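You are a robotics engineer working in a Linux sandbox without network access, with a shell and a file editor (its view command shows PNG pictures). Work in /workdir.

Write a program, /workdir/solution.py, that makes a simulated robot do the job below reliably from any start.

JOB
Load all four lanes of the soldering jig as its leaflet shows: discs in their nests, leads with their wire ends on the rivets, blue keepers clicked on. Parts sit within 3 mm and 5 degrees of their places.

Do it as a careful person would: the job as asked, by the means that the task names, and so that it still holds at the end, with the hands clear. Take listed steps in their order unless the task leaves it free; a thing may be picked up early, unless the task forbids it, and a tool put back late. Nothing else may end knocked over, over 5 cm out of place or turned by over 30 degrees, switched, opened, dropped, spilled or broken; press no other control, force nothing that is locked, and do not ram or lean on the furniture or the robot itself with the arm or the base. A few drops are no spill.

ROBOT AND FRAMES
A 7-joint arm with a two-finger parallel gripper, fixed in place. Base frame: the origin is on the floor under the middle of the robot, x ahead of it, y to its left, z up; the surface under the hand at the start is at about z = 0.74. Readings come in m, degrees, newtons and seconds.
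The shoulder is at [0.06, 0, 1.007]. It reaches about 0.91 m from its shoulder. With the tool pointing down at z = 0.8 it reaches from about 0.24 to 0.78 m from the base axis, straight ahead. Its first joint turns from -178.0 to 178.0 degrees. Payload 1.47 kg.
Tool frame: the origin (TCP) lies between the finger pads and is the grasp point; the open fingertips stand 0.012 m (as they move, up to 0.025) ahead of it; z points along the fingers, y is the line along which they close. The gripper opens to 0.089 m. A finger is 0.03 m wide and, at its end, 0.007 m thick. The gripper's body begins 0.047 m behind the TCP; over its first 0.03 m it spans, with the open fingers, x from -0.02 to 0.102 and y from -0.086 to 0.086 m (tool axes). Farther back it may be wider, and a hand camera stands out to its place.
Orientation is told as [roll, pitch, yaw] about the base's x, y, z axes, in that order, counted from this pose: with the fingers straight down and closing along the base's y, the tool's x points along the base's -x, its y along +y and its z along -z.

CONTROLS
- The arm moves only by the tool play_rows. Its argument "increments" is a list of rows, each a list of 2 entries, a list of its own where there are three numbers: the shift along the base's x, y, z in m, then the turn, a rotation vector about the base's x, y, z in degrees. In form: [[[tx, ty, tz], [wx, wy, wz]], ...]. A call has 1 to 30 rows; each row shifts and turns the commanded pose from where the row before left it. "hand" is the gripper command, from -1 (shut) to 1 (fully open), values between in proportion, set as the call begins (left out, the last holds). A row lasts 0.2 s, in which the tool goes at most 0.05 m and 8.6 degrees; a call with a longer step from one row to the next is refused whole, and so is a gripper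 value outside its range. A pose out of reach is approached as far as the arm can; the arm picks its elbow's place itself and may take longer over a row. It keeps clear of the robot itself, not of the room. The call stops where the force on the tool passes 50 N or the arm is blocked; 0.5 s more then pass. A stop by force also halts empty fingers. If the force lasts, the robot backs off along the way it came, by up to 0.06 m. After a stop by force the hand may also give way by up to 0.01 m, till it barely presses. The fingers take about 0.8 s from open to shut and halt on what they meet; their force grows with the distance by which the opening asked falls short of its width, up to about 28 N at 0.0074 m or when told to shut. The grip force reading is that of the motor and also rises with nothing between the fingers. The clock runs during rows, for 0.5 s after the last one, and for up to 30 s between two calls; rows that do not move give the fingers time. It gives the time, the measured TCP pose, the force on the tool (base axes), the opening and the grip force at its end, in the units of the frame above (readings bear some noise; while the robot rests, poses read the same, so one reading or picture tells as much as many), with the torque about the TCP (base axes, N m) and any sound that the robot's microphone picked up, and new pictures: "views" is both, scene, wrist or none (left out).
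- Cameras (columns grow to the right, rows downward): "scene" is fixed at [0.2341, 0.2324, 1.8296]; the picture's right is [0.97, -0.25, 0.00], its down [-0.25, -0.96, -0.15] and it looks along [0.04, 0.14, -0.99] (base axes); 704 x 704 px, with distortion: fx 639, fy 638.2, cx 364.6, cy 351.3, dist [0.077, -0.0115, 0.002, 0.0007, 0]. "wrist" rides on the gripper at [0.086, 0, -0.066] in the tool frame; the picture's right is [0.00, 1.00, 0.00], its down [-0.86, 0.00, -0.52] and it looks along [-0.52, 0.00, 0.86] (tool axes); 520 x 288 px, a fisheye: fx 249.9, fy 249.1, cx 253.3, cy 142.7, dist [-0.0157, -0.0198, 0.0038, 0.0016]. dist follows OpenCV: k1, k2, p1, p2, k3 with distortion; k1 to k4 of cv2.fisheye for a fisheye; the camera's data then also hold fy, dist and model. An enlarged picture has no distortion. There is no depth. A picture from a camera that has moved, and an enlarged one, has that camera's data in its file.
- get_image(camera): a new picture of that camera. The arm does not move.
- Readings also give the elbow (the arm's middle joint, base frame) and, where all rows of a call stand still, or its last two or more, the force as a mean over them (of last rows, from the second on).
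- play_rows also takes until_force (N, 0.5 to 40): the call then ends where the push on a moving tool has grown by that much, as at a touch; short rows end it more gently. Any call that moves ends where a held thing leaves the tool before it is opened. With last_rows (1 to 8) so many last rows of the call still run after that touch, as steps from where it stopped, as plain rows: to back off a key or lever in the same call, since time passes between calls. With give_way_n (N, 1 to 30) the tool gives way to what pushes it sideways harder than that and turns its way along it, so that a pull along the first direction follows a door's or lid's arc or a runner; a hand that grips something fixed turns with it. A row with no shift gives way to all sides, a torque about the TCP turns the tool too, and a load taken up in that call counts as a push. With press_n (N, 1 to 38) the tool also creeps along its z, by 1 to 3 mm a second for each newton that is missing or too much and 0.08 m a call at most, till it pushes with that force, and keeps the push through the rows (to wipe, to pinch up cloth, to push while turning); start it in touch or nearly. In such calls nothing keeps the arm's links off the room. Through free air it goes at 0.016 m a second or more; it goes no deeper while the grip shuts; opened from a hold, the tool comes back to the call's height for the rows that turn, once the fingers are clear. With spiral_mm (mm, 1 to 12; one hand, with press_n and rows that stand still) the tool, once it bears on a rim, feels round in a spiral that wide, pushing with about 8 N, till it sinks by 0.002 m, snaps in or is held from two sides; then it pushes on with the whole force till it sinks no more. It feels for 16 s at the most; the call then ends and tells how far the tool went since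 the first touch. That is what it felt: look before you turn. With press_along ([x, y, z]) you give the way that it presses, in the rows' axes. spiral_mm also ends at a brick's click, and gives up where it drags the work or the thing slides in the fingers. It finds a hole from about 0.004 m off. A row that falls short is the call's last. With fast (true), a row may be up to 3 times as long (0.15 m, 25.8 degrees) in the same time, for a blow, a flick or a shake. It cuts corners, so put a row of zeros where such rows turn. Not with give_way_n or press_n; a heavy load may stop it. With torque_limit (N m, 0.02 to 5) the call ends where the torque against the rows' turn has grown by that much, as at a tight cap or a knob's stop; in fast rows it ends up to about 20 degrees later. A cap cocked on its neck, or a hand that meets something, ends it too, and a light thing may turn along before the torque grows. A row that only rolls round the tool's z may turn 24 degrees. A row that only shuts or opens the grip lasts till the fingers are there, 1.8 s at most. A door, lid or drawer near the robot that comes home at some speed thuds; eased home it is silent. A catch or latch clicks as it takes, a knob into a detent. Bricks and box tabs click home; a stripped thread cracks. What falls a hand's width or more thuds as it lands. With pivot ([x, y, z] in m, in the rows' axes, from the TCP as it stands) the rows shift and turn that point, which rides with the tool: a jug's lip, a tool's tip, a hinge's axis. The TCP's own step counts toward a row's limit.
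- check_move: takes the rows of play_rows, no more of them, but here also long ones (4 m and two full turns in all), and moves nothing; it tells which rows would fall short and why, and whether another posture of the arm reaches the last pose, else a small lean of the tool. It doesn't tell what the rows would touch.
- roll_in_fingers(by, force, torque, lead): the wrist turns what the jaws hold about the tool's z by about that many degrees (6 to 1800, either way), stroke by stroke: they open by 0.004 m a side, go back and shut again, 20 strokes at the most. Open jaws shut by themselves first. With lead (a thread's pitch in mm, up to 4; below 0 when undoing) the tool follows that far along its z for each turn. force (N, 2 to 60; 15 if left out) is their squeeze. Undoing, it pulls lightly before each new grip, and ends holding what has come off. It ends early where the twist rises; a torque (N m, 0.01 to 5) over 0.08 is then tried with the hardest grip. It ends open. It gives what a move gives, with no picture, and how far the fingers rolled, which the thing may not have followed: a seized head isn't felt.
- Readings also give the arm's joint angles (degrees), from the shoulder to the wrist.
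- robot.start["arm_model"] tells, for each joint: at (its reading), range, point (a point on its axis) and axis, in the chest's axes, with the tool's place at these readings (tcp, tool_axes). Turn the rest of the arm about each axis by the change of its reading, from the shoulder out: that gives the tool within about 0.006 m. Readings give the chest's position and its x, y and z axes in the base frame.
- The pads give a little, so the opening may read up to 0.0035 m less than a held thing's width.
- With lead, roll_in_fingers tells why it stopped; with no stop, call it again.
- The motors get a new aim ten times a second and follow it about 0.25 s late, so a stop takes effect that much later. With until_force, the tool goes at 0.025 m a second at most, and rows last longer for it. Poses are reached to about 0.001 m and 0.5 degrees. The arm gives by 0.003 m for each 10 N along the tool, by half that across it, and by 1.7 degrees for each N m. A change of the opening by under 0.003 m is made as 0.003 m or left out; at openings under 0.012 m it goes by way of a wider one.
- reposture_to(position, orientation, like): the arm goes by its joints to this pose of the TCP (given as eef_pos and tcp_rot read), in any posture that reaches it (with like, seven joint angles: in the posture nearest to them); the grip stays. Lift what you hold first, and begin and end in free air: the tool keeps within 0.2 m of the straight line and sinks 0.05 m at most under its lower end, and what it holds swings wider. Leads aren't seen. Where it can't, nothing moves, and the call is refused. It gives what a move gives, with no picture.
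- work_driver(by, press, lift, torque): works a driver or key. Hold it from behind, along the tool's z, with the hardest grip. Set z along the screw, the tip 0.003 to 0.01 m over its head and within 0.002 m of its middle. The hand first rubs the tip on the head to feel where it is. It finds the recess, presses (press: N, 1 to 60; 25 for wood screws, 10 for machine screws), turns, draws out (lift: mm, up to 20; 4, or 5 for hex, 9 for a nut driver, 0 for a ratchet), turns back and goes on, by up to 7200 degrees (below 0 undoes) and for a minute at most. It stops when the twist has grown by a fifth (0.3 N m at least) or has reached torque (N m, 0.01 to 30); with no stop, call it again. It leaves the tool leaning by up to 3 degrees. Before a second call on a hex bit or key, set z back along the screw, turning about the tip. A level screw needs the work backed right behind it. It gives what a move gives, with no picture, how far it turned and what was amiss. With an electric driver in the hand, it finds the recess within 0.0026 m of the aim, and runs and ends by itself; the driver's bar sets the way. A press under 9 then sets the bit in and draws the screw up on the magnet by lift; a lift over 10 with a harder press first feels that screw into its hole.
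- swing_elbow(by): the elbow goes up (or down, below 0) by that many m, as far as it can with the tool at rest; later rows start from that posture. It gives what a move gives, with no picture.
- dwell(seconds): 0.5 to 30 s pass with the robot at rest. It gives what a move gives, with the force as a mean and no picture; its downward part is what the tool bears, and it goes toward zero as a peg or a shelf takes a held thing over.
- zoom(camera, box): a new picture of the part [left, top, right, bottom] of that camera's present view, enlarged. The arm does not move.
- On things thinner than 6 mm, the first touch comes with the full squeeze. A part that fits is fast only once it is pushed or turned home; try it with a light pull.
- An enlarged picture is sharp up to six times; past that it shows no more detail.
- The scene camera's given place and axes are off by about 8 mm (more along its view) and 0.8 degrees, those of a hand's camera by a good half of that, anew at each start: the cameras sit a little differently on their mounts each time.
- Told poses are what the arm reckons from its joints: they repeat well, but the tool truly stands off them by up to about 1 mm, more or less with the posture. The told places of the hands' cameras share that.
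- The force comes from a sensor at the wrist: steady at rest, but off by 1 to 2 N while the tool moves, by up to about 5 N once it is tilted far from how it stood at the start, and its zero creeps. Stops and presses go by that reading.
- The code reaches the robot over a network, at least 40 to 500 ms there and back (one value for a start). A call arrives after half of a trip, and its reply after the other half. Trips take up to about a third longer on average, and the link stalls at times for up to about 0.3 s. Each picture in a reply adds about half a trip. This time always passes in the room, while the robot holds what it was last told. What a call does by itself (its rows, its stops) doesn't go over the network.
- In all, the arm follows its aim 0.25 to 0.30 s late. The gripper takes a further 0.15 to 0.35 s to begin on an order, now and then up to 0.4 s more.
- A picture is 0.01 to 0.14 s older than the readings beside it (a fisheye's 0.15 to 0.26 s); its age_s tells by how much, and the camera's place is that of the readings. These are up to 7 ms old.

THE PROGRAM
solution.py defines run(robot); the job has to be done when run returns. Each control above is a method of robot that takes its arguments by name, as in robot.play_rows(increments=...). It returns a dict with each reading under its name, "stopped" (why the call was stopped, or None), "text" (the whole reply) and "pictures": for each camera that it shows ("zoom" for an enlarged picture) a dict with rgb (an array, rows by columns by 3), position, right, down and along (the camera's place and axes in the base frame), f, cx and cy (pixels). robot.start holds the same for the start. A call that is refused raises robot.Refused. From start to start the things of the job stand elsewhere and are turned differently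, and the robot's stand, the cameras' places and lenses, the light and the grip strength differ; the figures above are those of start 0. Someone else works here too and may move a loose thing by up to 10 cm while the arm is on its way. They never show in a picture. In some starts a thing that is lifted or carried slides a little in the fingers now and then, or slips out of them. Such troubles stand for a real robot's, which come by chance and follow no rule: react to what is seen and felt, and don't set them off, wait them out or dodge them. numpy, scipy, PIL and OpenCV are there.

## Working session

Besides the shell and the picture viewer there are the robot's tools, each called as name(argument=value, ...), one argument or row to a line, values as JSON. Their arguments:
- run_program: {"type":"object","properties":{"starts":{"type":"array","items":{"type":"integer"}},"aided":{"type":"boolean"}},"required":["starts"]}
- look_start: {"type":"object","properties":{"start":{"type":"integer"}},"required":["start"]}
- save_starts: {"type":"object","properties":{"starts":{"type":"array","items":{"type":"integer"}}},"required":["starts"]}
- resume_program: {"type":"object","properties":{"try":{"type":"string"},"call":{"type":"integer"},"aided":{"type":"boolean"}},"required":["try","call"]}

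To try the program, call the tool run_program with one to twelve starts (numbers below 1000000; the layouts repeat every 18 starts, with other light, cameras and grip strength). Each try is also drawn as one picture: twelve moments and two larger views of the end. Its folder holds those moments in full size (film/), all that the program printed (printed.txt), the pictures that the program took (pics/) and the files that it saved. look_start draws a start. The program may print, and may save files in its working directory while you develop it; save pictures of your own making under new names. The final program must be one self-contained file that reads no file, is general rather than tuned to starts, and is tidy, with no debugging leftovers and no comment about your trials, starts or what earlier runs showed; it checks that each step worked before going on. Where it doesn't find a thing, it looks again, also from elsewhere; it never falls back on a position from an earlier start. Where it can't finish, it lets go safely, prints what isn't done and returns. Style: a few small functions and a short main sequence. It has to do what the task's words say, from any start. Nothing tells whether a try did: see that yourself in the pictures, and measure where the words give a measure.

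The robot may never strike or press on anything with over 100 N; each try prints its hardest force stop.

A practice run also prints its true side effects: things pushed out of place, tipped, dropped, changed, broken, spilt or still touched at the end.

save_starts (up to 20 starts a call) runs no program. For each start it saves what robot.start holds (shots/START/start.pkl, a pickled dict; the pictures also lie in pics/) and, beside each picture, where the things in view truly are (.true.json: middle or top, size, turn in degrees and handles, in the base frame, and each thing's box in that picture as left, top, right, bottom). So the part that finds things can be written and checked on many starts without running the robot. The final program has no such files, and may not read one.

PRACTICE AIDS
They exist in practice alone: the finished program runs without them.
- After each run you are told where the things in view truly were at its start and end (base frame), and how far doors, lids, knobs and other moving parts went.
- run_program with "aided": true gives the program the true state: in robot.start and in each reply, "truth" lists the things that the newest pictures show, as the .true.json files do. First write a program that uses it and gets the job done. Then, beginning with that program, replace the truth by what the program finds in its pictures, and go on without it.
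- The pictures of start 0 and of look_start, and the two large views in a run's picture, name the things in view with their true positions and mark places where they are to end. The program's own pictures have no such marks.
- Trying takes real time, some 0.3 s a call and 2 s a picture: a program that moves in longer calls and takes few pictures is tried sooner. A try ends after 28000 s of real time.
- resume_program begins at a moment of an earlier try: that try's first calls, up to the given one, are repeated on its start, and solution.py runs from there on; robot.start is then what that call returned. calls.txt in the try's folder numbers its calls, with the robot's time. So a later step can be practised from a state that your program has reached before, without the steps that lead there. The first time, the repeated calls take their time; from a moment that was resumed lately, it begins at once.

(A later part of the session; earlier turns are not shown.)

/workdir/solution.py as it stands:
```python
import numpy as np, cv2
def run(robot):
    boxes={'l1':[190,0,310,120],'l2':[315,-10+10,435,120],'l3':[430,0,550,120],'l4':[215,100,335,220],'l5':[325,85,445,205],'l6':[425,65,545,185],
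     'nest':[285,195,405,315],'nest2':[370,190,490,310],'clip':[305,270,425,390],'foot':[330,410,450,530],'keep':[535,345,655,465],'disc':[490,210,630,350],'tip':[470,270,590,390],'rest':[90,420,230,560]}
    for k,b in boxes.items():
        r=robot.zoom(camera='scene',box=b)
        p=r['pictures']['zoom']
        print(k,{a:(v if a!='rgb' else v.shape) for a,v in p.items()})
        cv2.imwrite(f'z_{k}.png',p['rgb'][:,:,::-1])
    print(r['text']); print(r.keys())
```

run_program(
  starts=[4],
  aided=true,
)

```text
start 4: the program ran to its end; ended at 4 s after 14 calls; force stops 0; side effects: none; picture: runs/003_start4/film.png
truly, at the start (base frame, m): black holder disc middle [0.523, -0.185, 0.751], turned -6.0 degrees; straight holder lead middle [0.464, 0.385, 0.757], turned -84.0 degrees; black holder disc middle [0.289, -0.143, 0.751], turned -49.0 degrees; straight holder lead middle [0.509, 0.313, 0.766], turned -90.0 degrees; black holder disc middle [0.493, -0.273, 0.751], turned -118.0 degrees; straight holder lead middle [0.466, -0.062, 0.756], turned -178.0 degrees; black holder disc middle [0.654, -0.058, 0.751], turned -112.0 degrees; straight holder lead middle [0.512, 0.182, 0.747], turned -97.0 degrees; blue keeper middle [0.371, -0.255, 0.747], turned 86.0 degrees; blue keeper middle [0.374, -0.182, 0.747], turned -99.0 degrees; blue keeper middle [0.319, -0.206, 0.747], turned -103.0 degrees; blue keeper middle [0.583, -0.178, 0.747], turned -160.0 degrees; leaflet middle [0.796, -0.039, 0.873], turned -93.0 degrees
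truly, at the end (base frame, m): black holder disc middle [0.523, -0.185, 0.751], turned -6.0 degrees; straight holder lead middle [0.464, 0.385, 0.757], turned -84.0 degrees; black holder disc middle [0.289, -0.143, 0.751], turned -49.0 degrees; straight holder lead middle [0.509, 0.313, 0.766], turned -90.0 degrees; black holder disc middle [0.493, -0.273, 0.751], turned -118.0 degrees; straight holder lead middle [0.466, -0.062, 0.756], turned -178.0 degrees; black holder disc middle [0.654, -0.058, 0.751], turned -112.0 degrees; straight holder lead middle [0.512, 0.182, 0.747], turned -97.0 degrees; blue keeper middle [0.371, -0.255, 0.747], turned 86.0 degrees; blue keeper middle [0.374, -0.182, 0.747], turned -99.0 degrees; blue keeper middle [0.319, -0.206, 0.747], turned -103.0 degrees; blue keeper middle [0.583, -0.178, 0.747], turned -160.0 degrees; leaflet middle [0.796, -0.039, 0.873], turned -93.0 degrees
ion': array([0.2763, 0.101 , 1.76  ]), 'right': array([-0.2306, -0.973 ,  0.    ]), 'down': array([-0.9533,  0.226 , -0.2002]), 'along': array([ 0.1948, -0.0462, -0.9798]), 'f': 4760.3, 'cx': -353.1, 'cy': 1679.3, 'age_s': 0.102, 'rgb': (704, 704, 3)}
nest {'position': array([0.2763, 0.101 , 1.76  ]), 'right': array([-0.2306, -0.973 ,  0.    ]), 'down': array([-0.9533,  0.226 , -0.2002]), 'along': array([ 0.1948, -0.0462, -0.9798]), 'f': 4737.6, 'cx': 466.9, 'cy': 917.2, 'age_s': 0.107, 'rgb': (704, 704, 3)}
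nest2 {'position': array([0.2763, 0.101 , 1.76  ]), 'right': array([-0.2306, -0.973 ,  0.    ]), 'down': array([-0.9533,  0.226 , -0.2002]), 'along': array([ 0.1948, -0.0462, -0.9798]), 'f': 4737.6, 'cx': -31.3, 'cy': 946.2, 'age_s': 0.091, 'rgb': (704, 704, 3)}
clip {'position': array([0.2763, 0.101 , 1.76  ]), 'right': array([-0.2306, -0.973 ,  0.    ]), 'down': array([-0.9533,  0.226 , -0.2002]), 'along': array([ 0.1948, -0.0462, -0.9798]), 'f': 4727.9, 'cx': 349.5, 'cy': 476.9, 'age_s': 0.109, 'rgb': (704, 704, 3)}
foot {'position': array([0.2763, 0.101 , 1.76  ]), 'right': array([-0.2306, -0.973 ,  0.    ]), 'down': array([-0.9533,  0.226 , -0.2002]), 'along': array([ 0.1948, -0.0462, -0.9798]), 'f': 4740.8, 'cx': 203.0, 'cy': -343.5, 'age_s': 0.103, 'rgb': (704, 704, 3)}
keep {'position': array([0.2763, 0.101 , 1.76  ]), 'right': array([-0.2306, -0.973 ,  0.    ]), 'down': array([-0.9533,  0.226 , -0.2002]), 'along': array([ 0.1948, -0.0462, -0.9798]), 'f': 4750.6, 'cx': -992.8, 'cy': 37.9, 'age_s': 0.097, 'rgb': (704, 704, 3)}
disc {'position': array([0.2763, 0.101 , 1.76  ]), 'right': array([-0.2306, -0.973 ,  0.    ]), 'down': array([-0.9533,  0.226 , -0.2002]), 'along': array([ 0.1948, -0.0462, -0.9798]), 'f': 4064.3, 'cx': -625.3, 'cy': 710.5, 'age_s': 0.082, 'rgb': (704, 704, 3)}
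tip {'position': array([0.2763, 0.101 , 1.76  ]), 'right': array([-0.2306, -0.973 ,  0.    ]), 'down': array([-0.9533,  0.226 , -0.2002]), 'along': array([ 0.1948, -0.0462, -0.9798]), 'f': 4734.3, 'cx': -613.7, 'cy': 477.1, 'age_s': 0.109, 'rgb': (704, 704, 3)}
rest {'position': array([0.2763, 0.101 , 1.76  ]), 'right': array([-0.2306, -0.973 ,  0.    ]), 'down': array([-0.9533,  0.226 , -0.2002]), 'along': array([ 0.1948, -0.0462, -0.9798]), 'f': 4081.0, 'cx': 1378.1, 'cy': -344.0, 'age_s': 0.081, 'rgb': (704, 704, 3)}
5.06 times; it has an f, cx and cy of its own
dict_keys(['stopped', 'text', '5.06 times; it has an f, cx and cy of its own', 'truth', 'pictures'])
```

```bash
cd /workdir; ls runs/003_start4 runs/003_start4/*/; python3 - <<'E'
import cv2,numpy as np
d='runs/003_start4/'
L=lambda k:cv2.imread(d+f'z_{k}.png')
cv2.imwrite('dev/a.png',np.vstack([np.hstack([L('l2'),L('l3')]),np.hstack([L('l4'),L('l6')])]))
cv2.imwrite('dev/b.png',np.vstack([np.hstack([L('nest2'),L('clip')]),np.hstack([L('foot'),L('keep')])]))
E
```

```text
runs/003_start4:
calls.txt
film
film.png
pics
printed.txt
solution.py
z_clip.png
z_disc.png
z_foot.png
z_keep.png
z_l1.png
z_l2.png
z_l3.png
z_l4.png
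z_l5.png
z_l6.png
z_nest.png
z_nest2.png
z_rest.png
z_tip.png

runs/003_start4/film/:
00_0s.png
01_0s.png
02_0s.png
03_0s.png
04_0s.png
05_0s.png
06_4s.png
07_4s.png
08_4s.png
09_4s.png
10_4s.png
11_4s.png

runs/003_start4/pics/:
000_scene.json
000_scene.png
000_wrist.json
000_wrist.png
001_zoom.json
001_zoom.png
002_zoom.json
002_zoom.png
003_zoom.json
003_zoom.png
004_zoom.json
004_zoom.png
005_zoom.json
005_zoom.png
006_zoom.json
006_zoom.png
007_zoom.json
007_zoom.png
008_zoom.json
008_zoom.png
009_zoom.json
009_zoom.png
010_zoom.json
010_zoom.png
011_zoom.json
011_zoom.png
012_zoom.json
012_zoom.png
013_zoom.json
013_zoom.png
014_zoom.json
014_zoom.png
```

View /workdir/dev/a.png

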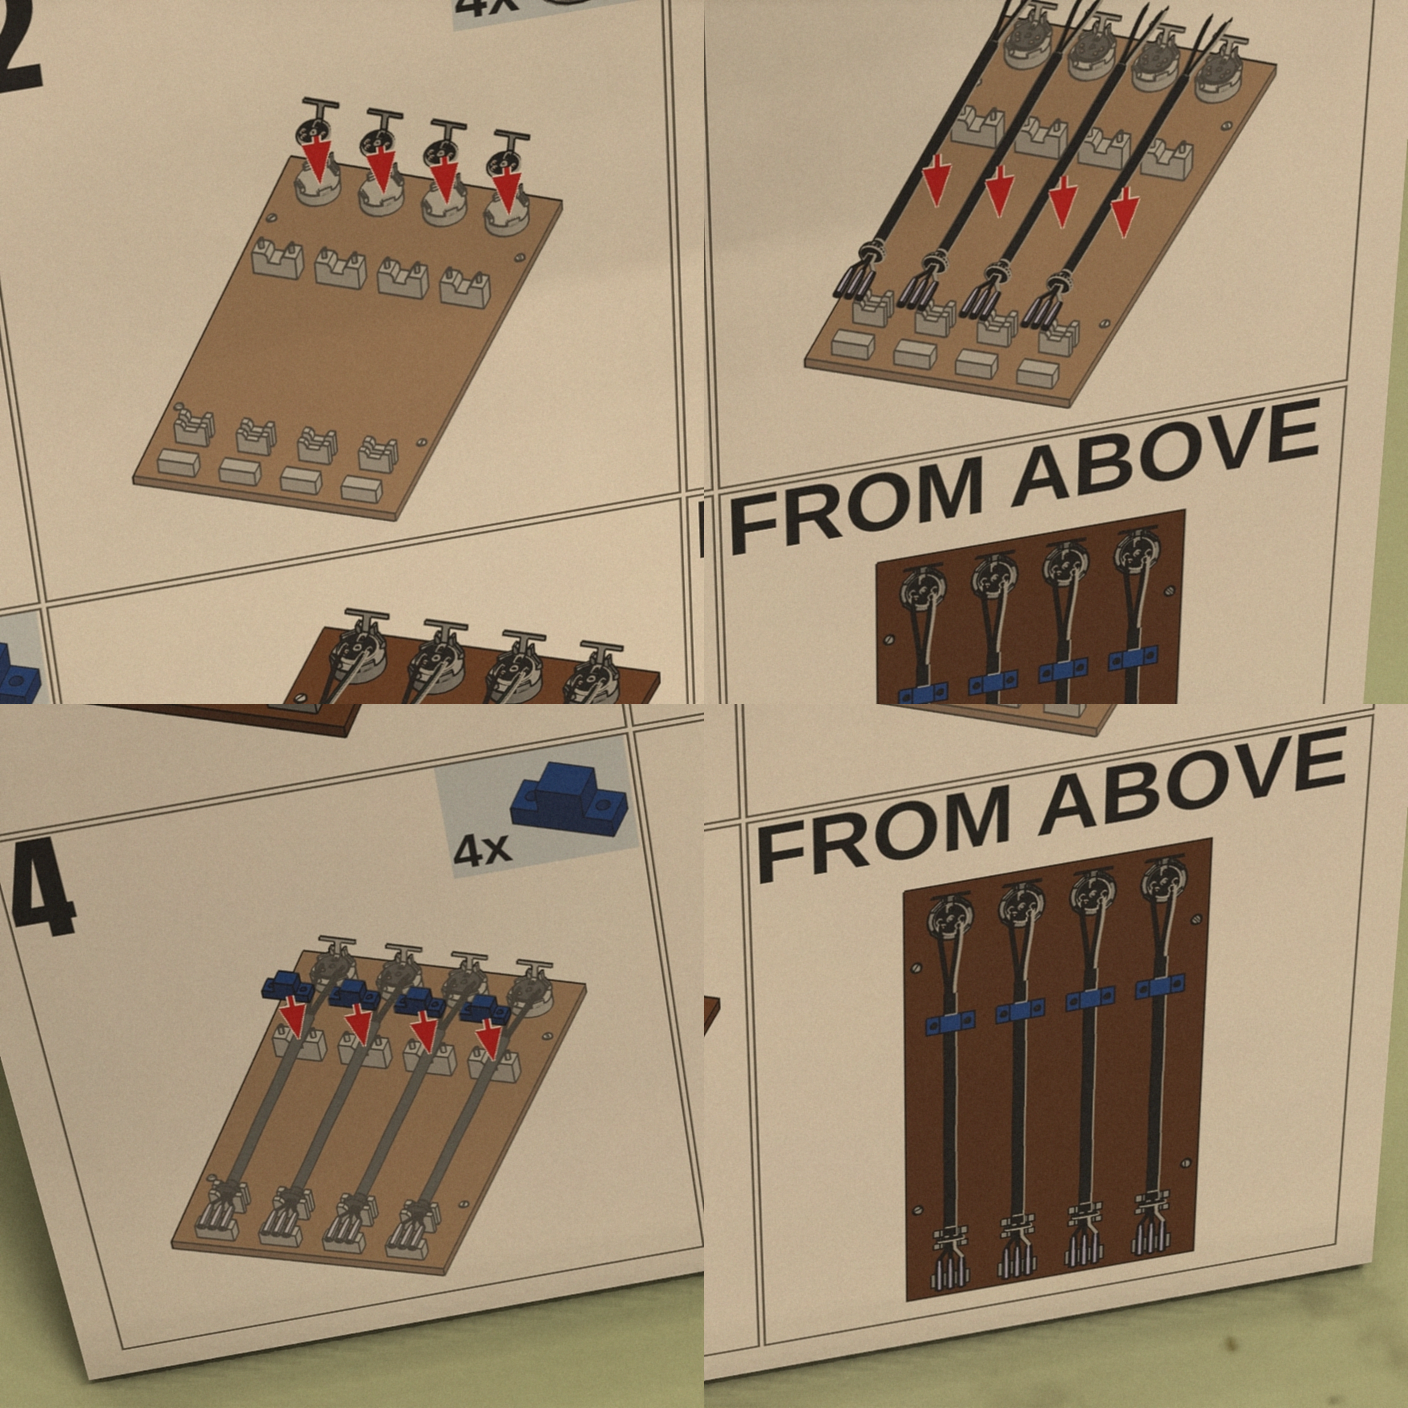

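View /workdir/dev/b.png

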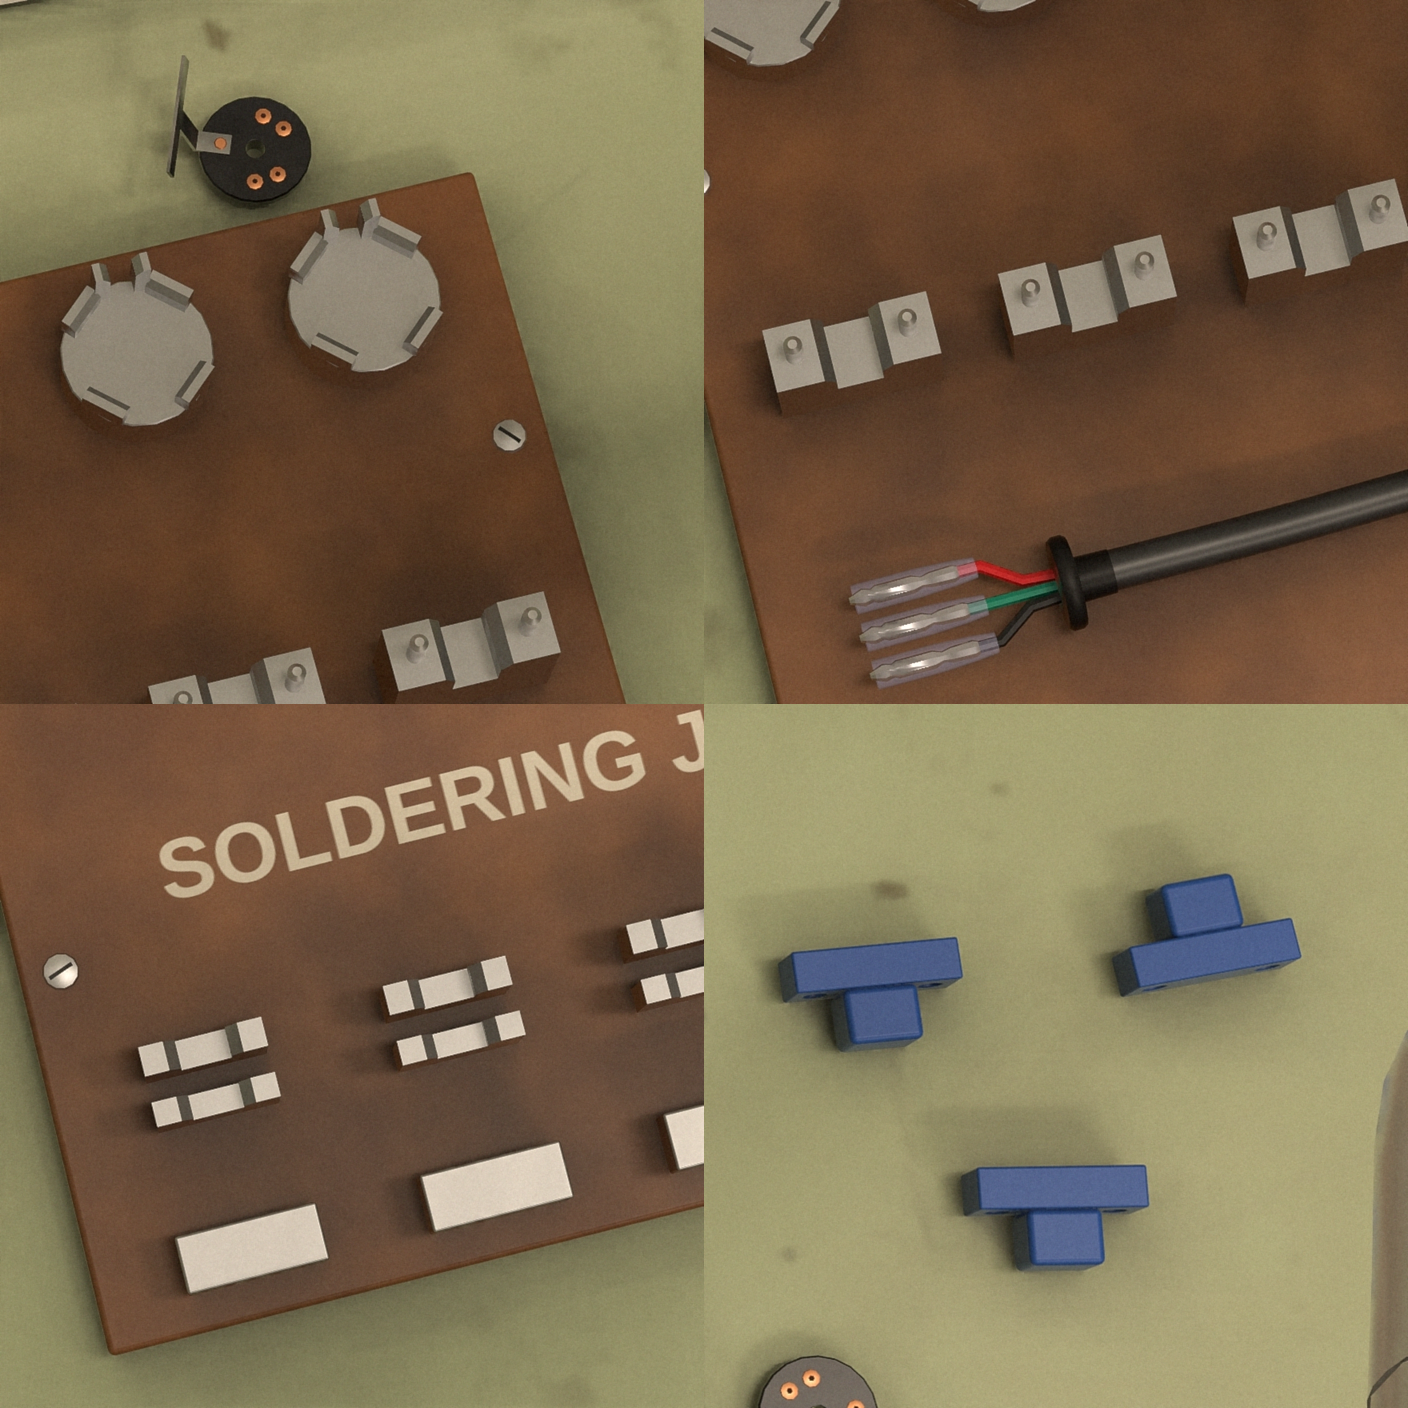

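```bash
cd /workdir; python3 - <<'E'
import cv2,numpy as np
d='runs/003_start4/'
L=lambda k:cv2.imread(d+f'z_{k}.png')
cv2.imwrite('dev/a.png',np.vstack([np.hstack([L('disc'),L('tip')]),np.hstack([L('rest'),L('l5')])]))
E
python3 - <<'E'
import json,pickle,numpy as np
for s in range(18):
    st=pickle.load(open(f'/workdir/shots/{s}/start.pkl','rb'))
    print(s,st['eef_pos'],st['joint angles'],st['pictures']['scene']['position'],st['pictures']['scene']['f'],st['pictures']['wrist']['rgb'].shape,st['pictures']['wrist']['f'])
    t=json.load(open(f'/workdir/shots/{s}/pics/000_scene.true.json'))
    for n in ['black','blue','straight','lead rest','leaflet']:
        a=[th for th in t['things'] if th['name'].startswith(n)]
        if a: print('   ',n,' '.join('(%d,%d,%d;%d,%d)'%(*[round(1000*c) for c in th['centre']],th['yaw'],th['tilt']) for th in a))
E
```

```text
0 [0.2783, 0.366, 1.0388] [58.9, -10.1, 0.2, 116.0, 0.2, 74.3, -120.7] [0.2341 0.2324 1.8296] 639.0 (288, 520, 3) 249.9
    black (526,209,751;67,0) (740,362,751;-137,0) (665,253,751;74,0) (452,179,751;-72,0)
    blue (686,389,747;-43,90) (578,244,747;-45,90) (458,254,747;61,90) (641,317,747;-54,90)
    straight (176,591,766;-42,0) (138,669,747;-54,2) (239,535,766;-42,0) (441,484,755;-130,0)
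    lead rest (199,522,754;-42,0)
1 [0.4604, -0.0531, 1.0631] [-94.5, -46.2, 59.6, 113.5, 38.6, 93.4, 137.9] [0.4235 0.1511 1.8099] 684.1 (288, 520, 3) 249.9
    black (490,246,751;169,0) (769,386,751;5,0) (622,420,751;-54,0) (560,166,751;179,0)
    blue (695,321,747;-63,90) (519,197,747;49,90) (649,286,747;176,90) (551,307,747;145,90)
    straight (212,632,766;-45,0) (242,603,766;-45,0) (199,697,747;-44,2) (378,570,756;125,2)
2 [0.365, 0.3895, 1.0904] [51.7, 3.5, 0.2, 92.6, 0.0, 84.0, -127.9] [0.2433 0.1762 1.8316] 796.1 (288, 520, 3) 249.9
    black (713,261,751;-62,0) (490,38,751;68,0) (650,242,751;-86,0) (346,104,751;67,0)
    blue (553,98,747;162,90) (462,81,747;63,90) (278,164,747;48,90) (442,157,747;151,90)
    straight (140,551,747;136,2) (203,508,766;-45,0) (232,478,766;-45,0) (330,424,757;151,13)
    lead rest (193,468,754;-45,0)
    leaflet (557,632,873;-47,0)
3 [0.4113, 0.032, 1.0935] [80.0, -46.0, -47.7, 117.1, -32.4, 96.7, -141.5] [ 0.201  -0.2442  1.7423] 580.1 (288, 520, 3) 249.9
    black (428,-315,751;-26,0) (589,-311,751;-103,0) (234,-318,751;27,0) (516,-277,751;-136,0)
    blue (484,-369,747;-17,90) (401,-256,747;-142,90) (325,-251,747;-38,90) (327,-349,747;151,90)
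    straight (399,199,766;-88,0) (434,268,747;-97,2) (402,115,766;-88,0) (483,28,747;87,2)
    lead rest (366,135,754;-88,0)
4 [0.4825, -0.1852, 1.0767] [-25.9, -3.5, 2.1, 102.9, 0.1, 80.5, 156.1] [0.2763 0.101  1.76  ] 806.9 (288, 520, 3) 249.9
    black (523,-185,751;-6,0) (289,-143,751;-49,0) (493,-273,751;-118,0) (654,-58,751;-112,0)
    blue (371,-255,747;86,90) (374,-182,747;-99,90) (319,-206,747;-103,90) (583,-178,747;-160,90)
    straight (464,385,757;-84,6) (509,313,766;-90,0) (466,-62,756;-178,2) (512,182,747;-97,2)
    leaflet (796,-39,873;-93,0)
5 [0.276, 0.3484, 1.0926] [57.5, -13.2, 0.6, 110.2, 0.1, 82.9, -122.0] [0.0837 0.1674 2.1814] 921.2 (288, 520, 3) 249.9
    black (237,203,751;-162,0) (394,130,751;-147,0) (427,67,751;96,0) (718,104,751;-109,0)
    blue (610,133,747;-63,90) (510,224,747;165,90) (490,136,747;-55,90) (324,119,747;-120,90)
    straight (471,704,755;-92,5) (463,625,766;-105,0) (452,584,766;-105,0) (437,386,757;8,2)
6 [0.4441, -0.0221, 1.098] [77.5, -42.4, -53.8, 111.1, -33.1, 96.1, -151.5] [0.1498 0.1974 1.8062] 576.0 (288, 520, 3) 249.9
    black (718,342,751;-59,0) (486,86,751;27,0) (609,272,751;-79,0) (540,67,751;-34,0)
    blue (654,333,747;-33,90) (687,395,747;140,90) (626,193,747;147,90) (512,142,747;112,90)
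    straight (317,435,747;138,2) (171,571,761;125,5) (234,529,766;-46,0) (263,498,766;-46,0)
7 [0.4478, -0.1179, 0.996] [-42.8, -14.7, 23.6, 126.2, 6.4, 67.4, 157.7] [ 0.0531 -0.401   2.1055] 930.7 (288, 520, 3) 249.9
    black (564,-187,751;-140,0) (687,-281,751;-55,0) (379,-318,751;-35,0) (455,-287,751;-143,0)
    blue (462,-215,747;158,90) (243,-239,747;69,90) (530,-256,747;111,90) (373,-235,747;-135,90)
    straight (378,248,766;-89,0) (379,206,766;-89,0) (380,164,766;-89,0) (371,0,757;-23,2)
    lead rest (344,184,754;-89,0)
    leaflet (746,41,873;-89,0)
8 [0.3732, 0.119, 1.094] [69.4, -35.6, -33.9, 121.2, -18.9, 89.5, -139.1] [0.087  0.3547 1.8011] 606.4 (288, 520, 3) 249.9
    black (717,306,751;-153,0) (598,388,751;64,0) (519,289,751;172,0) (732,400,751;40,0)
    blue (634,234,747;4,90) (513,166,747;167,90) (629,339,747;37,90) (577,188,747;-94,90)
    straight (252,763,747;-43,2) (275,674,766;-39,0) (308,647,766;-39,0) (340,621,766;-39,0)
9 [0.2985, 0.3207, 1.0324] [52.8, -15.3, 0.6, 122.0, 0.2, 73.3, -126.8] [ 0.5371 -0.317   1.8497] 944.1 (288, 520, 3) 249.9
    black (588,231,751;-67,0) (574,296,751;-128,0) (673,370,751;117,0) (626,341,751;62,0)
    blue (455,261,747;-143,90) (679,293,747;11,90) (440,156,747;-180,90) (484,215,747;-30,90)
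    straight (395,471,765;-23,22) (145,657,747;138,2) (227,531,766;-40,0) (259,504,766;-40,0)
    lead rest (189,518,754;-40,0)
10 [0.4391, -0.3043, 1.0086] [-58.2, 1.9, 19.7, 108.0, -0.7, 70.2, 141.7] [0.2048 0.1251 1.7534] 650.4 (288, 520, 3) 249.9
    black (611,-280,751;109,0) (419,-223,751;175,0) (375,-144,751;101,0) (529,-286,751;-112,0)
    blue (426,-164,747;-113,90) (538,-233,747;7,90) (555,-168,747;-61,90) (311,-249,747;71,90)
    straight (453,308,766;-90,0) (472,365,747;85,2) (453,224,766;-90,0) (431,130,752;81,4)
11 [0.0497, 0.4153, 1.02] [90.6, -12.0, 0.7, 120.9, 0.2, 71.1, -88.7] [0.1956 0.0659 1.7453] 729.2 (288, 520, 3) 249.9
    black (603,407,751;5,0) (644,361,751;116,0) (470,227,751;119,0) (456,562,751;-48,0)
    blue (433,289,747;-143,90) (378,223,747;24,90) (399,137,747;-168,90) (499,324,747;-87,90)
    straight (134,676,766;-64,0) (153,638,766;-64,0) (172,601,766;-64,0) (284,508,757;-39,2)
    lead rest (131,604,754;-64,0)
12 [0.3902, 0.1166, 1.0423] [66.4, -33.1, -36.4, 128.1, -19.3, 80.1, -141.9] [0.0735 0.0475 2.0974] 959.6 (288, 520, 3) 249.9
    black (325,-307,751;-90,0) (597,-246,751;-82,0) (387,-353,751;-149,0) (538,-356,751;-75,0)
    blue (542,-294,747;21,90) (658,-87,747;96,90) (390,-243,747;11,90) (648,-276,747;14,90)
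    straight (465,245,766;-81,0) (471,203,766;-81,0) (477,162,766;-81,0) (481,67,749;106,40)
    lead rest (439,177,754;-81,0)
13 [0.4259, 0.0344, 1.0677] [80.7, -44.9, -51.3, 119.5, -33.5, 91.9, -142.1] [ 0.0985 -0.2934  2.1121] 879.3 (288, 520, 3) 249.9
    black (617,-179,751;-53,0) (612,-243,751;-137,0) (499,-210,751;-20,0) (525,-267,751;-108,0)
    blue (306,-254,747;163,90) (305,-333,747;153,90) (372,-287,747;-15,90) (628,-310,747;-150,90)
    straight (457,258,766;-90,0) (436,317,747;90,2) (456,174,766;-90,0) (435,-12,755;156,0)
    lead rest (421,196,754;-90,0)
    leaflet (783,-104,873;-94,0)
14 [0.4398, 0.0442, 1.0679] [83.2, -41.6, -53.9, 117.1, -32.5, 90.5, -142.8] [-0.0611  0.504   1.8195] 657.5 (288, 520, 3) 249.9
    black (399,57,751;65,0) (724,376,751;-5,0) (615,407,751;108,0) (531,291,751;19,0)
    blue (367,107,747;100,90) (414,202,747;146,90) (611,252,747;-157,90) (476,246,747;-46,90)
    straight (147,570,766;-44,0) (106,654,747;-48,2) (208,512,766;-44,0) (238,482,766;-44,0)
15 [0.4363, 0.3078, 1.0344] [36.2, 1.4, 3.1, 104.2, -0.1, 74.4, -140.6] [ 0.5295 -0.3231  1.551 ] 653.0 (288, 520, 3) 249.9
    black (721,238,751;10,0) (514,64,751;-45,0) (621,153,751;-16,0) (591,54,751;119,0)
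    blue (752,332,747;-58,90) (791,253,747;-49,90) (701,155,747;-97,90) (794,166,747;161,90)
    straight (294,506,766;-44,0) (237,552,747;142,2) (355,448,766;-44,0) (444,433,753;150,11)
    lead rest (315,437,754;-44,0)
    leaflet (755,555,873;-45,0)
16 [0.2437, 0.4546, 1.0497] [65.4, 2.1, 2.7, 100.9, -0.1, 77.0, -111.9] [0.2222 0.1409 1.8149] 602.0 (288, 520, 3) 249.9
    black (491,281,751;129,0) (464,233,751;-179,0) (697,368,751;-69,0) (578,330,751;170,0)
    blue (475,129,747;61,90) (405,85,747;-4,90) (399,171,747;16,90) (603,245,747;-106,90)
    straight (138,573,766;-45,0) (167,544,766;-45,0) (197,514,766;-45,0) (327,504,754;124,7)
    lead rest (157,504,754;-45,0)
    leaflet (567,658,873;-48,0)
17 [0.1548, 0.3336, 1.0895] [72.1, -25.3, 1.5, 121.2, 0.7, 84.1, -106.6] [0.3078 0.329  1.8171] 677.0 (288, 520, 3) 249.9
    black (561,232,751;-65,0) (495,351,751;150,0) (413,257,751;-120,0) (604,307,751;53,0)
    blue (417,169,747;10,90) (600,382,747;87,90) (486,240,747;56,90) (470,155,747;-127,90)
    straight (131,743,747;-58,2) (195,632,766;-43,0) (226,603,766;-43,0) (257,575,766;-43,0)
    lead rest (187,592,754;-43,0)
```

View /workdir/dev/a.png

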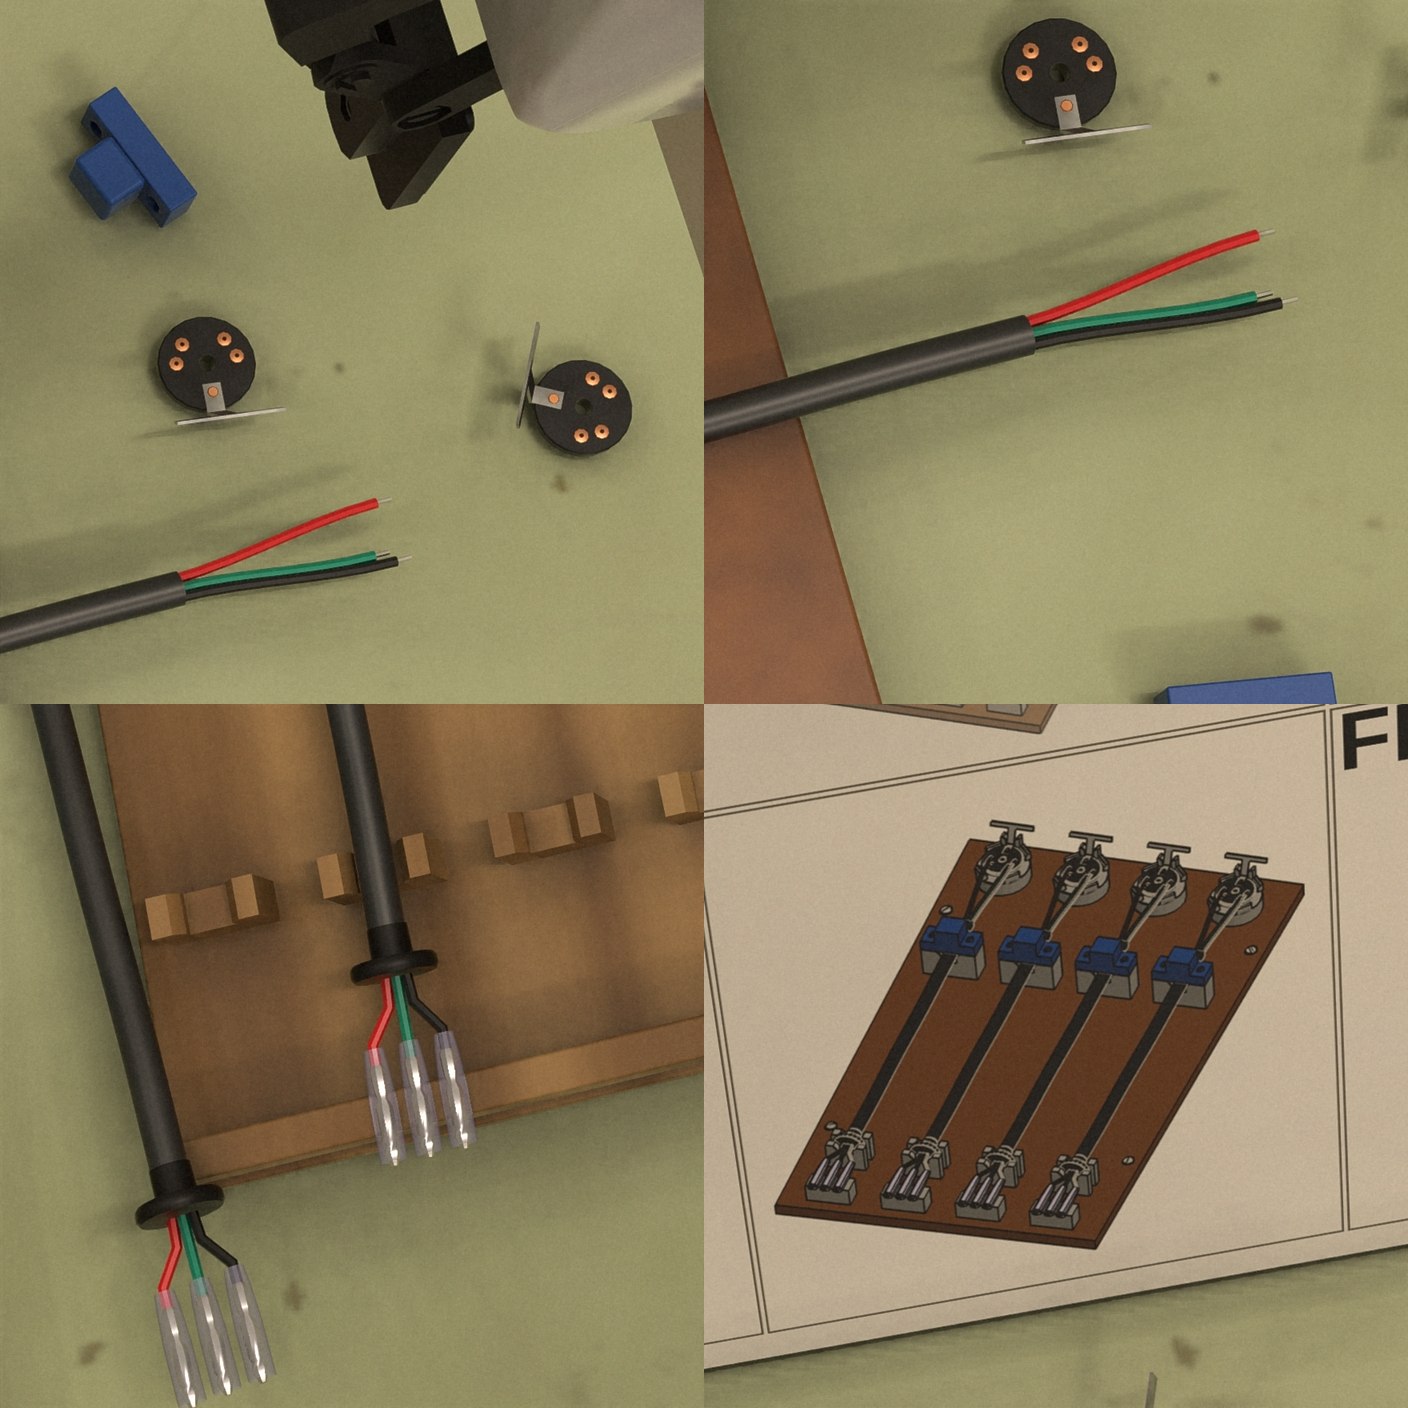

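```bash
cd /workdir; cat > dev/base.py <<'E'
import numpy as np, cv2, pickle
from scipy.spatial.transform import Rotation as Rot
np.set_printoptions(precision=4, suppress=True, linewidth=160)
DOWN = np.diag([-1., 1., -1.])
def frame(R=np.eye(3), p=(0,0,0)):
    T=np.eye(4); T[:3,:3]=R; T[:3,3]=p; return T
def rot(axis,deg): return Rot.from_euler(axis,deg,degrees=True).as_matrix()
def pose_of(r): return frame(rot('xyz',r['tcp_rot'])@DOWN, r['eef_pos'])
def euler_of(T): return Rot.from_matrix(T[:3,:3]@DOWN).as_euler('xyz',degrees=True)
inv=np.linalg.inv
CAMR=np.array([[0,1,0],[-0.857,0,-0.515],[-0.515,0,0.857]]).T
CAM=frame(Rot.from_matrix(CAMR).as_matrix(),(0.086,0,-0.066))
def cam_of(p):
    R=Rot.from_matrix(np.array([p['right'],p['down'],p['along']]).T).as_matrix()
    return frame(R,p['position'])
def fish(P,p):
    r=np.hypot(P[...,0],P[...,1]); th=np.arctan2(r,P[...,2]); k=p['dist']
    d=th*(1+k[0]*th**2+k[1]*th**4+k[2]*th**6+k[3]*th**8)/np.maximum(r,1e-9)
    return np.stack([p['f']*d*P[...,0]+p['cx'],p['fy']*d*P[...,1]+p['cy']],-1)
class Kin:
    def __init__(s,start):
        m=start['arm_model']; s.at=np.radians(m['at']); s.rng=np.radians(m['range'])
        c=np.array(start['chest position']); s.pt=np.array(m['point'])+c
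        s.ax=np.array(m['axis']); s.ax/=np.linalg.norm(s.ax,axis=1)[:,None]
        s.T0=frame(Rot.from_matrix(np.array(m['tool_axes']).T).as_matrix(),np.array(m['tcp'])+c)
    def fk(s,q):
        T=np.eye(4); J=np.zeros((6,7)); P=[];A=[]
        Rs=Rot.from_rotvec(s.ax*(q-s.at)[:,None]).as_matrix()
        for i in range(7):
            A.append(T[:3,:3]@s.ax[i]); P.append(T[:3,:3]@s.pt[i]+T[:3,3])
            T=T@frame(Rs[i],s.pt[i]-Rs[i]@s.pt[i])
        T=T@s.T0; A=np.array(A);P=np.array(P)
        return T,np.vstack([np.cross(A,T[:3,3]-P).T,A.T]),P
    def ik(s,T):
        az=np.arctan2(T[1,3],T[0,3]-.06)
        yaw=np.arctan2(-T[0,1],T[1,1])
        q=np.array([az,.3,0,1.5,0,1.2,(az-yaw)%(2*np.pi)-np.pi])
        for i in range(60):
            F,J,_=s.fk(q)
            e=np.r_[T[:3,3]-F[:3,3],.3*Rot.from_matrix(T[:3,:3]@F[:3,:3].T).as_rotvec()]
            if np.linalg.norm(e)<2e-4: break
            J[3:]*=.3; J[:,2]=0
            d=J.T@np.linalg.solve(J@J.T+1e-4*np.eye(6),e)
            q+=d*min(1,.4/np.abs(d).max())
        else: return None
        q[6]=(q[6]+np.pi)%(2*np.pi)-np.pi
        return q if ((q>s.rng[:,0])&(q<s.rng[:,1])).all() else None
class Arm:
    def __init__(s,robot):
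        s.robot=robot; s.r=robot.start; s.kin=Kin(robot.start); s.wrist=robot.start['pictures']['wrist']; s.shots=[]
    @property
    def T(s): return pose_of(s.r)
    def move(s,T,step=.04,turn=7,**kw):
        A=s.T; d=T[:3,3]-A[:3,3]; w=Rot.from_matrix(T[:3,:3]@A[:3,:3].T).as_rotvec(degrees=True)
        n=max(1,int(np.ceil(max(np.linalg.norm(d)/step,np.linalg.norm(w)/turn))))
        rows=[[(d/n).tolist(),(w/n).tolist()]]*n
        for i in range(0,n,30):
            s.r=s.robot.play_rows(increments=rows[i:i+30],**kw)
            if s.r['stopped']: print('stopped',s.r['stopped']); break
        return s.r
    def hand(s,w,**kw):
        s.r=s.robot.play_rows(increments=[[[0,0,0],[0,0,0]]],hand=float(np.clip(2*w/.089-1,-1,1)),**kw); return s.r
    def repost(s,T):
        q=s.kin.ik(T)
        s.r=s.robot.reposture_to(position=T[:3,3].tolist(),orientation=euler_of(T).tolist(),like=np.degrees(q).tolist()); return s.r
    def zoom(s,name,P,half):
        c=inv(s.T@CAM)@np.r_[P,1]; u=fish(c[:3],s.wrist); h=max(half/np.linalg.norm(c[:3])*250,24)
        box=[int(max(0,u[0]-h)),int(max(0,u[1]-h)),int(min(520,u[0]+h)),int(min(288,u[1]+h))]
        z=s.robot.zoom(camera='wrist',box=box); p=z['pictures']['zoom']
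        s.shots.append(dict(name=name,pic=p,T=s.T,q=s.r['joint angles'],box=box,width=s.r['width']))
        return p
    def save(s): pickle.dump(s.shots,open('shots.pkl','wb'))
def view_pose(P,dist,az,el,off=-12):
    """camera at azimuth az (direction from P to camera), elevation el; P appears off degrees from centre"""
    d=rot('z',az)@rot('y',-el)@np.array([1.,0,0]); pos=np.array(P)+dist*d
    along=-d; right=rot('z',az)@np.array([0,-1.,0]); down=np.cross(along,right)
    R=np.array([right,down,along]).T@rot('x',off)
    return frame(R,pos)@inv(CAM)
E
cat > dev/e1.py <<'E'
def run(robot):
    a=Arm(robot)
    T=frame(rot('z',90)@DOWN,(.45,-.15,.95))
    print(a.kin.ik(T)); r=a.repost(T); print(r['text']); print(euler_of(a.T),a.T[:3,3])
    r=robot.get_image(camera='wrist'); print(r['text'], r.keys()); print(inv(a.T)@cam_of(r['pictures']['wrist']), CAM)
    for box in ([0,0,520,288],[200,100,300,200],[100,50,400,150],[236,120,284,168],[300,180,480,288]):
        z=robot.zoom(camera='wrist',box=box); print(box,z['text'],{k:(v if k!='rgb' else v.shape) for k,v in z['pictures']['zoom'].items()})
    for w in (.089,.06,.04,.02,.014,.008,0):
        r=a.hand(w,views='both'); print(w,r['width'],r['grasp_force'],r['time_s'],r['eef_pos'])
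    z=robot.zoom(camera='wrist',box=[170,150,340,288])
    for i in range(4):
        r=robot.play_rows(increments=[[[0,0,0],[0,0,0]]]); print(r['eef_pos'],r['tcp_rot'])
    for i in range(4):
        r=robot.play_rows(increments=[[[.0003,0,0],[0,0,0]]]); print(r['eef_pos'],r['tcp_rot'])
    a.r=r
    for i in range(3):
        r=a.move(frame(rot('z',60)@DOWN,(.55,-.1,.9))); print(r['eef_pos'],r['tcp_rot'],r['joint angles'],r['time_s'])
    print(r['text'])
    print(robot.check_move(increments=[[[.4,0,0],[0,0,0]]]))
E
cat dev/base.py dev/e1.py > solution.py
```

```text
(no output)
```

run_program(
  starts=[4],
)

```text
start 4: the program ran to its end; ended at 25 s after 27 calls; force stops 0; side effects: none; picture: runs/004_start4/film.png
truly, at the start (base frame, m): black holder disc middle [0.523, -0.185, 0.751], turned -6.0 degrees; straight holder lead middle [0.464, 0.385, 0.757], turned -84.0 degrees; black holder disc middle [0.289, -0.143, 0.751], turned -49.0 degrees; straight holder lead middle [0.509, 0.313, 0.766], turned -90.0 degrees; black holder disc middle [0.493, -0.273, 0.751], turned -118.0 degrees; straight holder lead middle [0.466, -0.062, 0.756], turned -178.0 degrees; black holder disc middle [0.654, -0.058, 0.751], turned -112.0 degrees; straight holder lead middle [0.512, 0.182, 0.747], turned -97.0 degrees; blue keeper middle [0.371, -0.255, 0.747], turned 86.0 degrees; blue keeper middle [0.374, -0.182, 0.747], turned -99.0 degrees; blue keeper middle [0.319, -0.206, 0.747], turned -103.0 degrees; blue keeper middle [0.583, -0.178, 0.747], turned -160.0 degrees; leaflet middle [0.796, -0.039, 0.873], turned -93.0 degrees
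truly, at the end (base frame, m): black holder disc middle [0.523, -0.185, 0.751], turned -6.0 degrees; straight holder lead middle [0.464, 0.385, 0.757], turned -84.0 degrees; black holder disc middle [0.289, -0.143, 0.751], turned -49.0 degrees; straight holder lead middle [0.509, 0.313, 0.766], turned -90.0 degrees; black holder disc middle [0.493, -0.273, 0.751], turned -118.0 degrees; straight holder lead middle [0.466, -0.062, 0.756], turned -178.0 degrees; black holder disc middle [0.654, -0.058, 0.751], turned -112.0 degrees; straight holder lead middle [0.512, 0.182, 0.747], turned -97.0 degrees; blue keeper middle [0.371, -0.255, 0.747], turned 86.0 degrees; blue keeper middle [0.374, -0.182, 0.747], turned -99.0 degrees; blue keeper middle [0.319, -0.206, 0.747], turned -103.0 degrees; blue keeper middle [0.583, -0.178, 0.747], turned -160.0 degrees; leaflet middle [0.796, -0.039, 0.873], turned -93.0 degrees; lead rest middle [0.474, 0.292, 0.754], turned -90.0 degrees
right': array([-1.    ,  0.0042,  0.0014]), 'down': array([0.0043, 0.8575, 0.5144]), 'along': array([ 0.001 ,  0.5144, -0.8576]), 'f': 352.0, 'cx': 267.6, 'cy': 335.0, 'age_s': 0.214, 'rgb': (520, 520, 3)}
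[236, 120, 284, 168] 7.76 times; it has an f, cx and cy of its own {'position': array([ 0.4498, -0.2364,  1.0167]), 'right': array([-1.    ,  0.0043,  0.0014]), 'down': array([0.0044, 0.8576, 0.5144]), 'along': array([ 0.001 ,  0.5144, -0.8576]), 'f': 1939.8, 'cx': 207.3, 'cy': 249.8, 'age_s': 0.212, 'rgb': (520, 520, 3)}
[300, 180, 480, 288] 1.04 times; it has an f, cx and cy of its own {'position': array([ 0.4499, -0.2364,  1.0167]), 'right': array([-1.    ,  0.0043,  0.0014]), 'down': array([0.0044, 0.8576, 0.5144]), 'along': array([ 0.001 ,  0.5144, -0.8576]), 'f': 261.1, 'cx': -40.0, 'cy': -40.0, 'age_s': 0.2, 'rgb': (520, 520, 3)}
0.089 0.0888 0.1 4.8 [0.45, -0.1504, 0.9499]
0.06 0.06 0.1 6.5 [0.45, -0.1504, 0.9499]
0.04 0.04 0.0 7.9 [0.45, -0.1503, 0.9499]
0.02 0.02 0.0 9.6 [0.45, -0.1503, 0.9499]
0.014 0.014 0.0 11.1 [0.45, -0.1503, 0.9499]
0.008 0.008 0.0 12.3 [0.45, -0.1504, 0.9499]
0 0.0 22.9 13.8 [0.45, -0.1503, 0.9499]
[0.45, -0.1503, 0.9499] [0.1, 0.1, 89.8]
[0.45, -0.1504, 0.9499] [0.1, 0.1, 89.8]
[0.45, -0.1503, 0.9499] [0.2, 0.1, 89.8]
[0.45, -0.1503, 0.9499] [0.1, 0.1, 89.8]
[0.45, -0.1504, 0.9499] [0.2, 0.1, 89.8]
[0.45, -0.1503, 0.9499] [0.1, 0.1, 89.8]
[0.4512, -0.1496, 0.9499] [0.2, 0.1, 89.8]
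[0.4511, -0.1498, 0.9499] [0.2, 0.1, 89.8]
[0.5511, -0.0997, 0.9003] [-0.2, 0.0, 60.4] [-15.0, 9.9, 3.7, 116.3, -0.9, 53.6, 108.9] 23.0
[0.5491, -0.1005, 0.9001] [-0.3, 0.0, 59.9] [-15.1, 9.6, 3.6, 116.8, -0.8, 53.4, 109.1] 23.9
[0.5502, -0.0996, 0.8991] [0.2, 0.1, 59.9] [-15.0, 10.2, 3.7, 116.1, -0.9, 54.0, 109.2] 24.8
time_s: 24.8
eef_pos: [0.5502, -0.0996, 0.8991]
tcp_rot: [0.2, 0.1, 59.9]
ft_force: [0.4, 0.0, -0.1]
ft_torque: [-0.02, 0.07, 0.0]
width: 0.0
grasp_force: 22.6
joint angles: [-15.0, 10.2, 3.7, 116.1, -0.9, 54.0, 109.2]
elbow: [0.1611, -0.0231, 1.286]
joints allow a turn about the tool's z of: [70.0, -290.0]
chest position: [0.0, 0.0001, 1.0071]
chest axes: [[1.0, 0.0, 0.0], [0.0, 1.0, 0.0], [0.0, 0.0, 1.0]]
{'stopped': None, 'text': 'would fall short: row 1 (row 1: the arm is stretched; short by 0.188 m and 0.0 degrees; no clear posture reaches the last pose from here)', 'would fall short': 'row 1 (row 1: the arm is stretched; short by 0.188 m and 0.0 degrees; no clear posture reaches the last pose from here)', 'pictures': {}}
```

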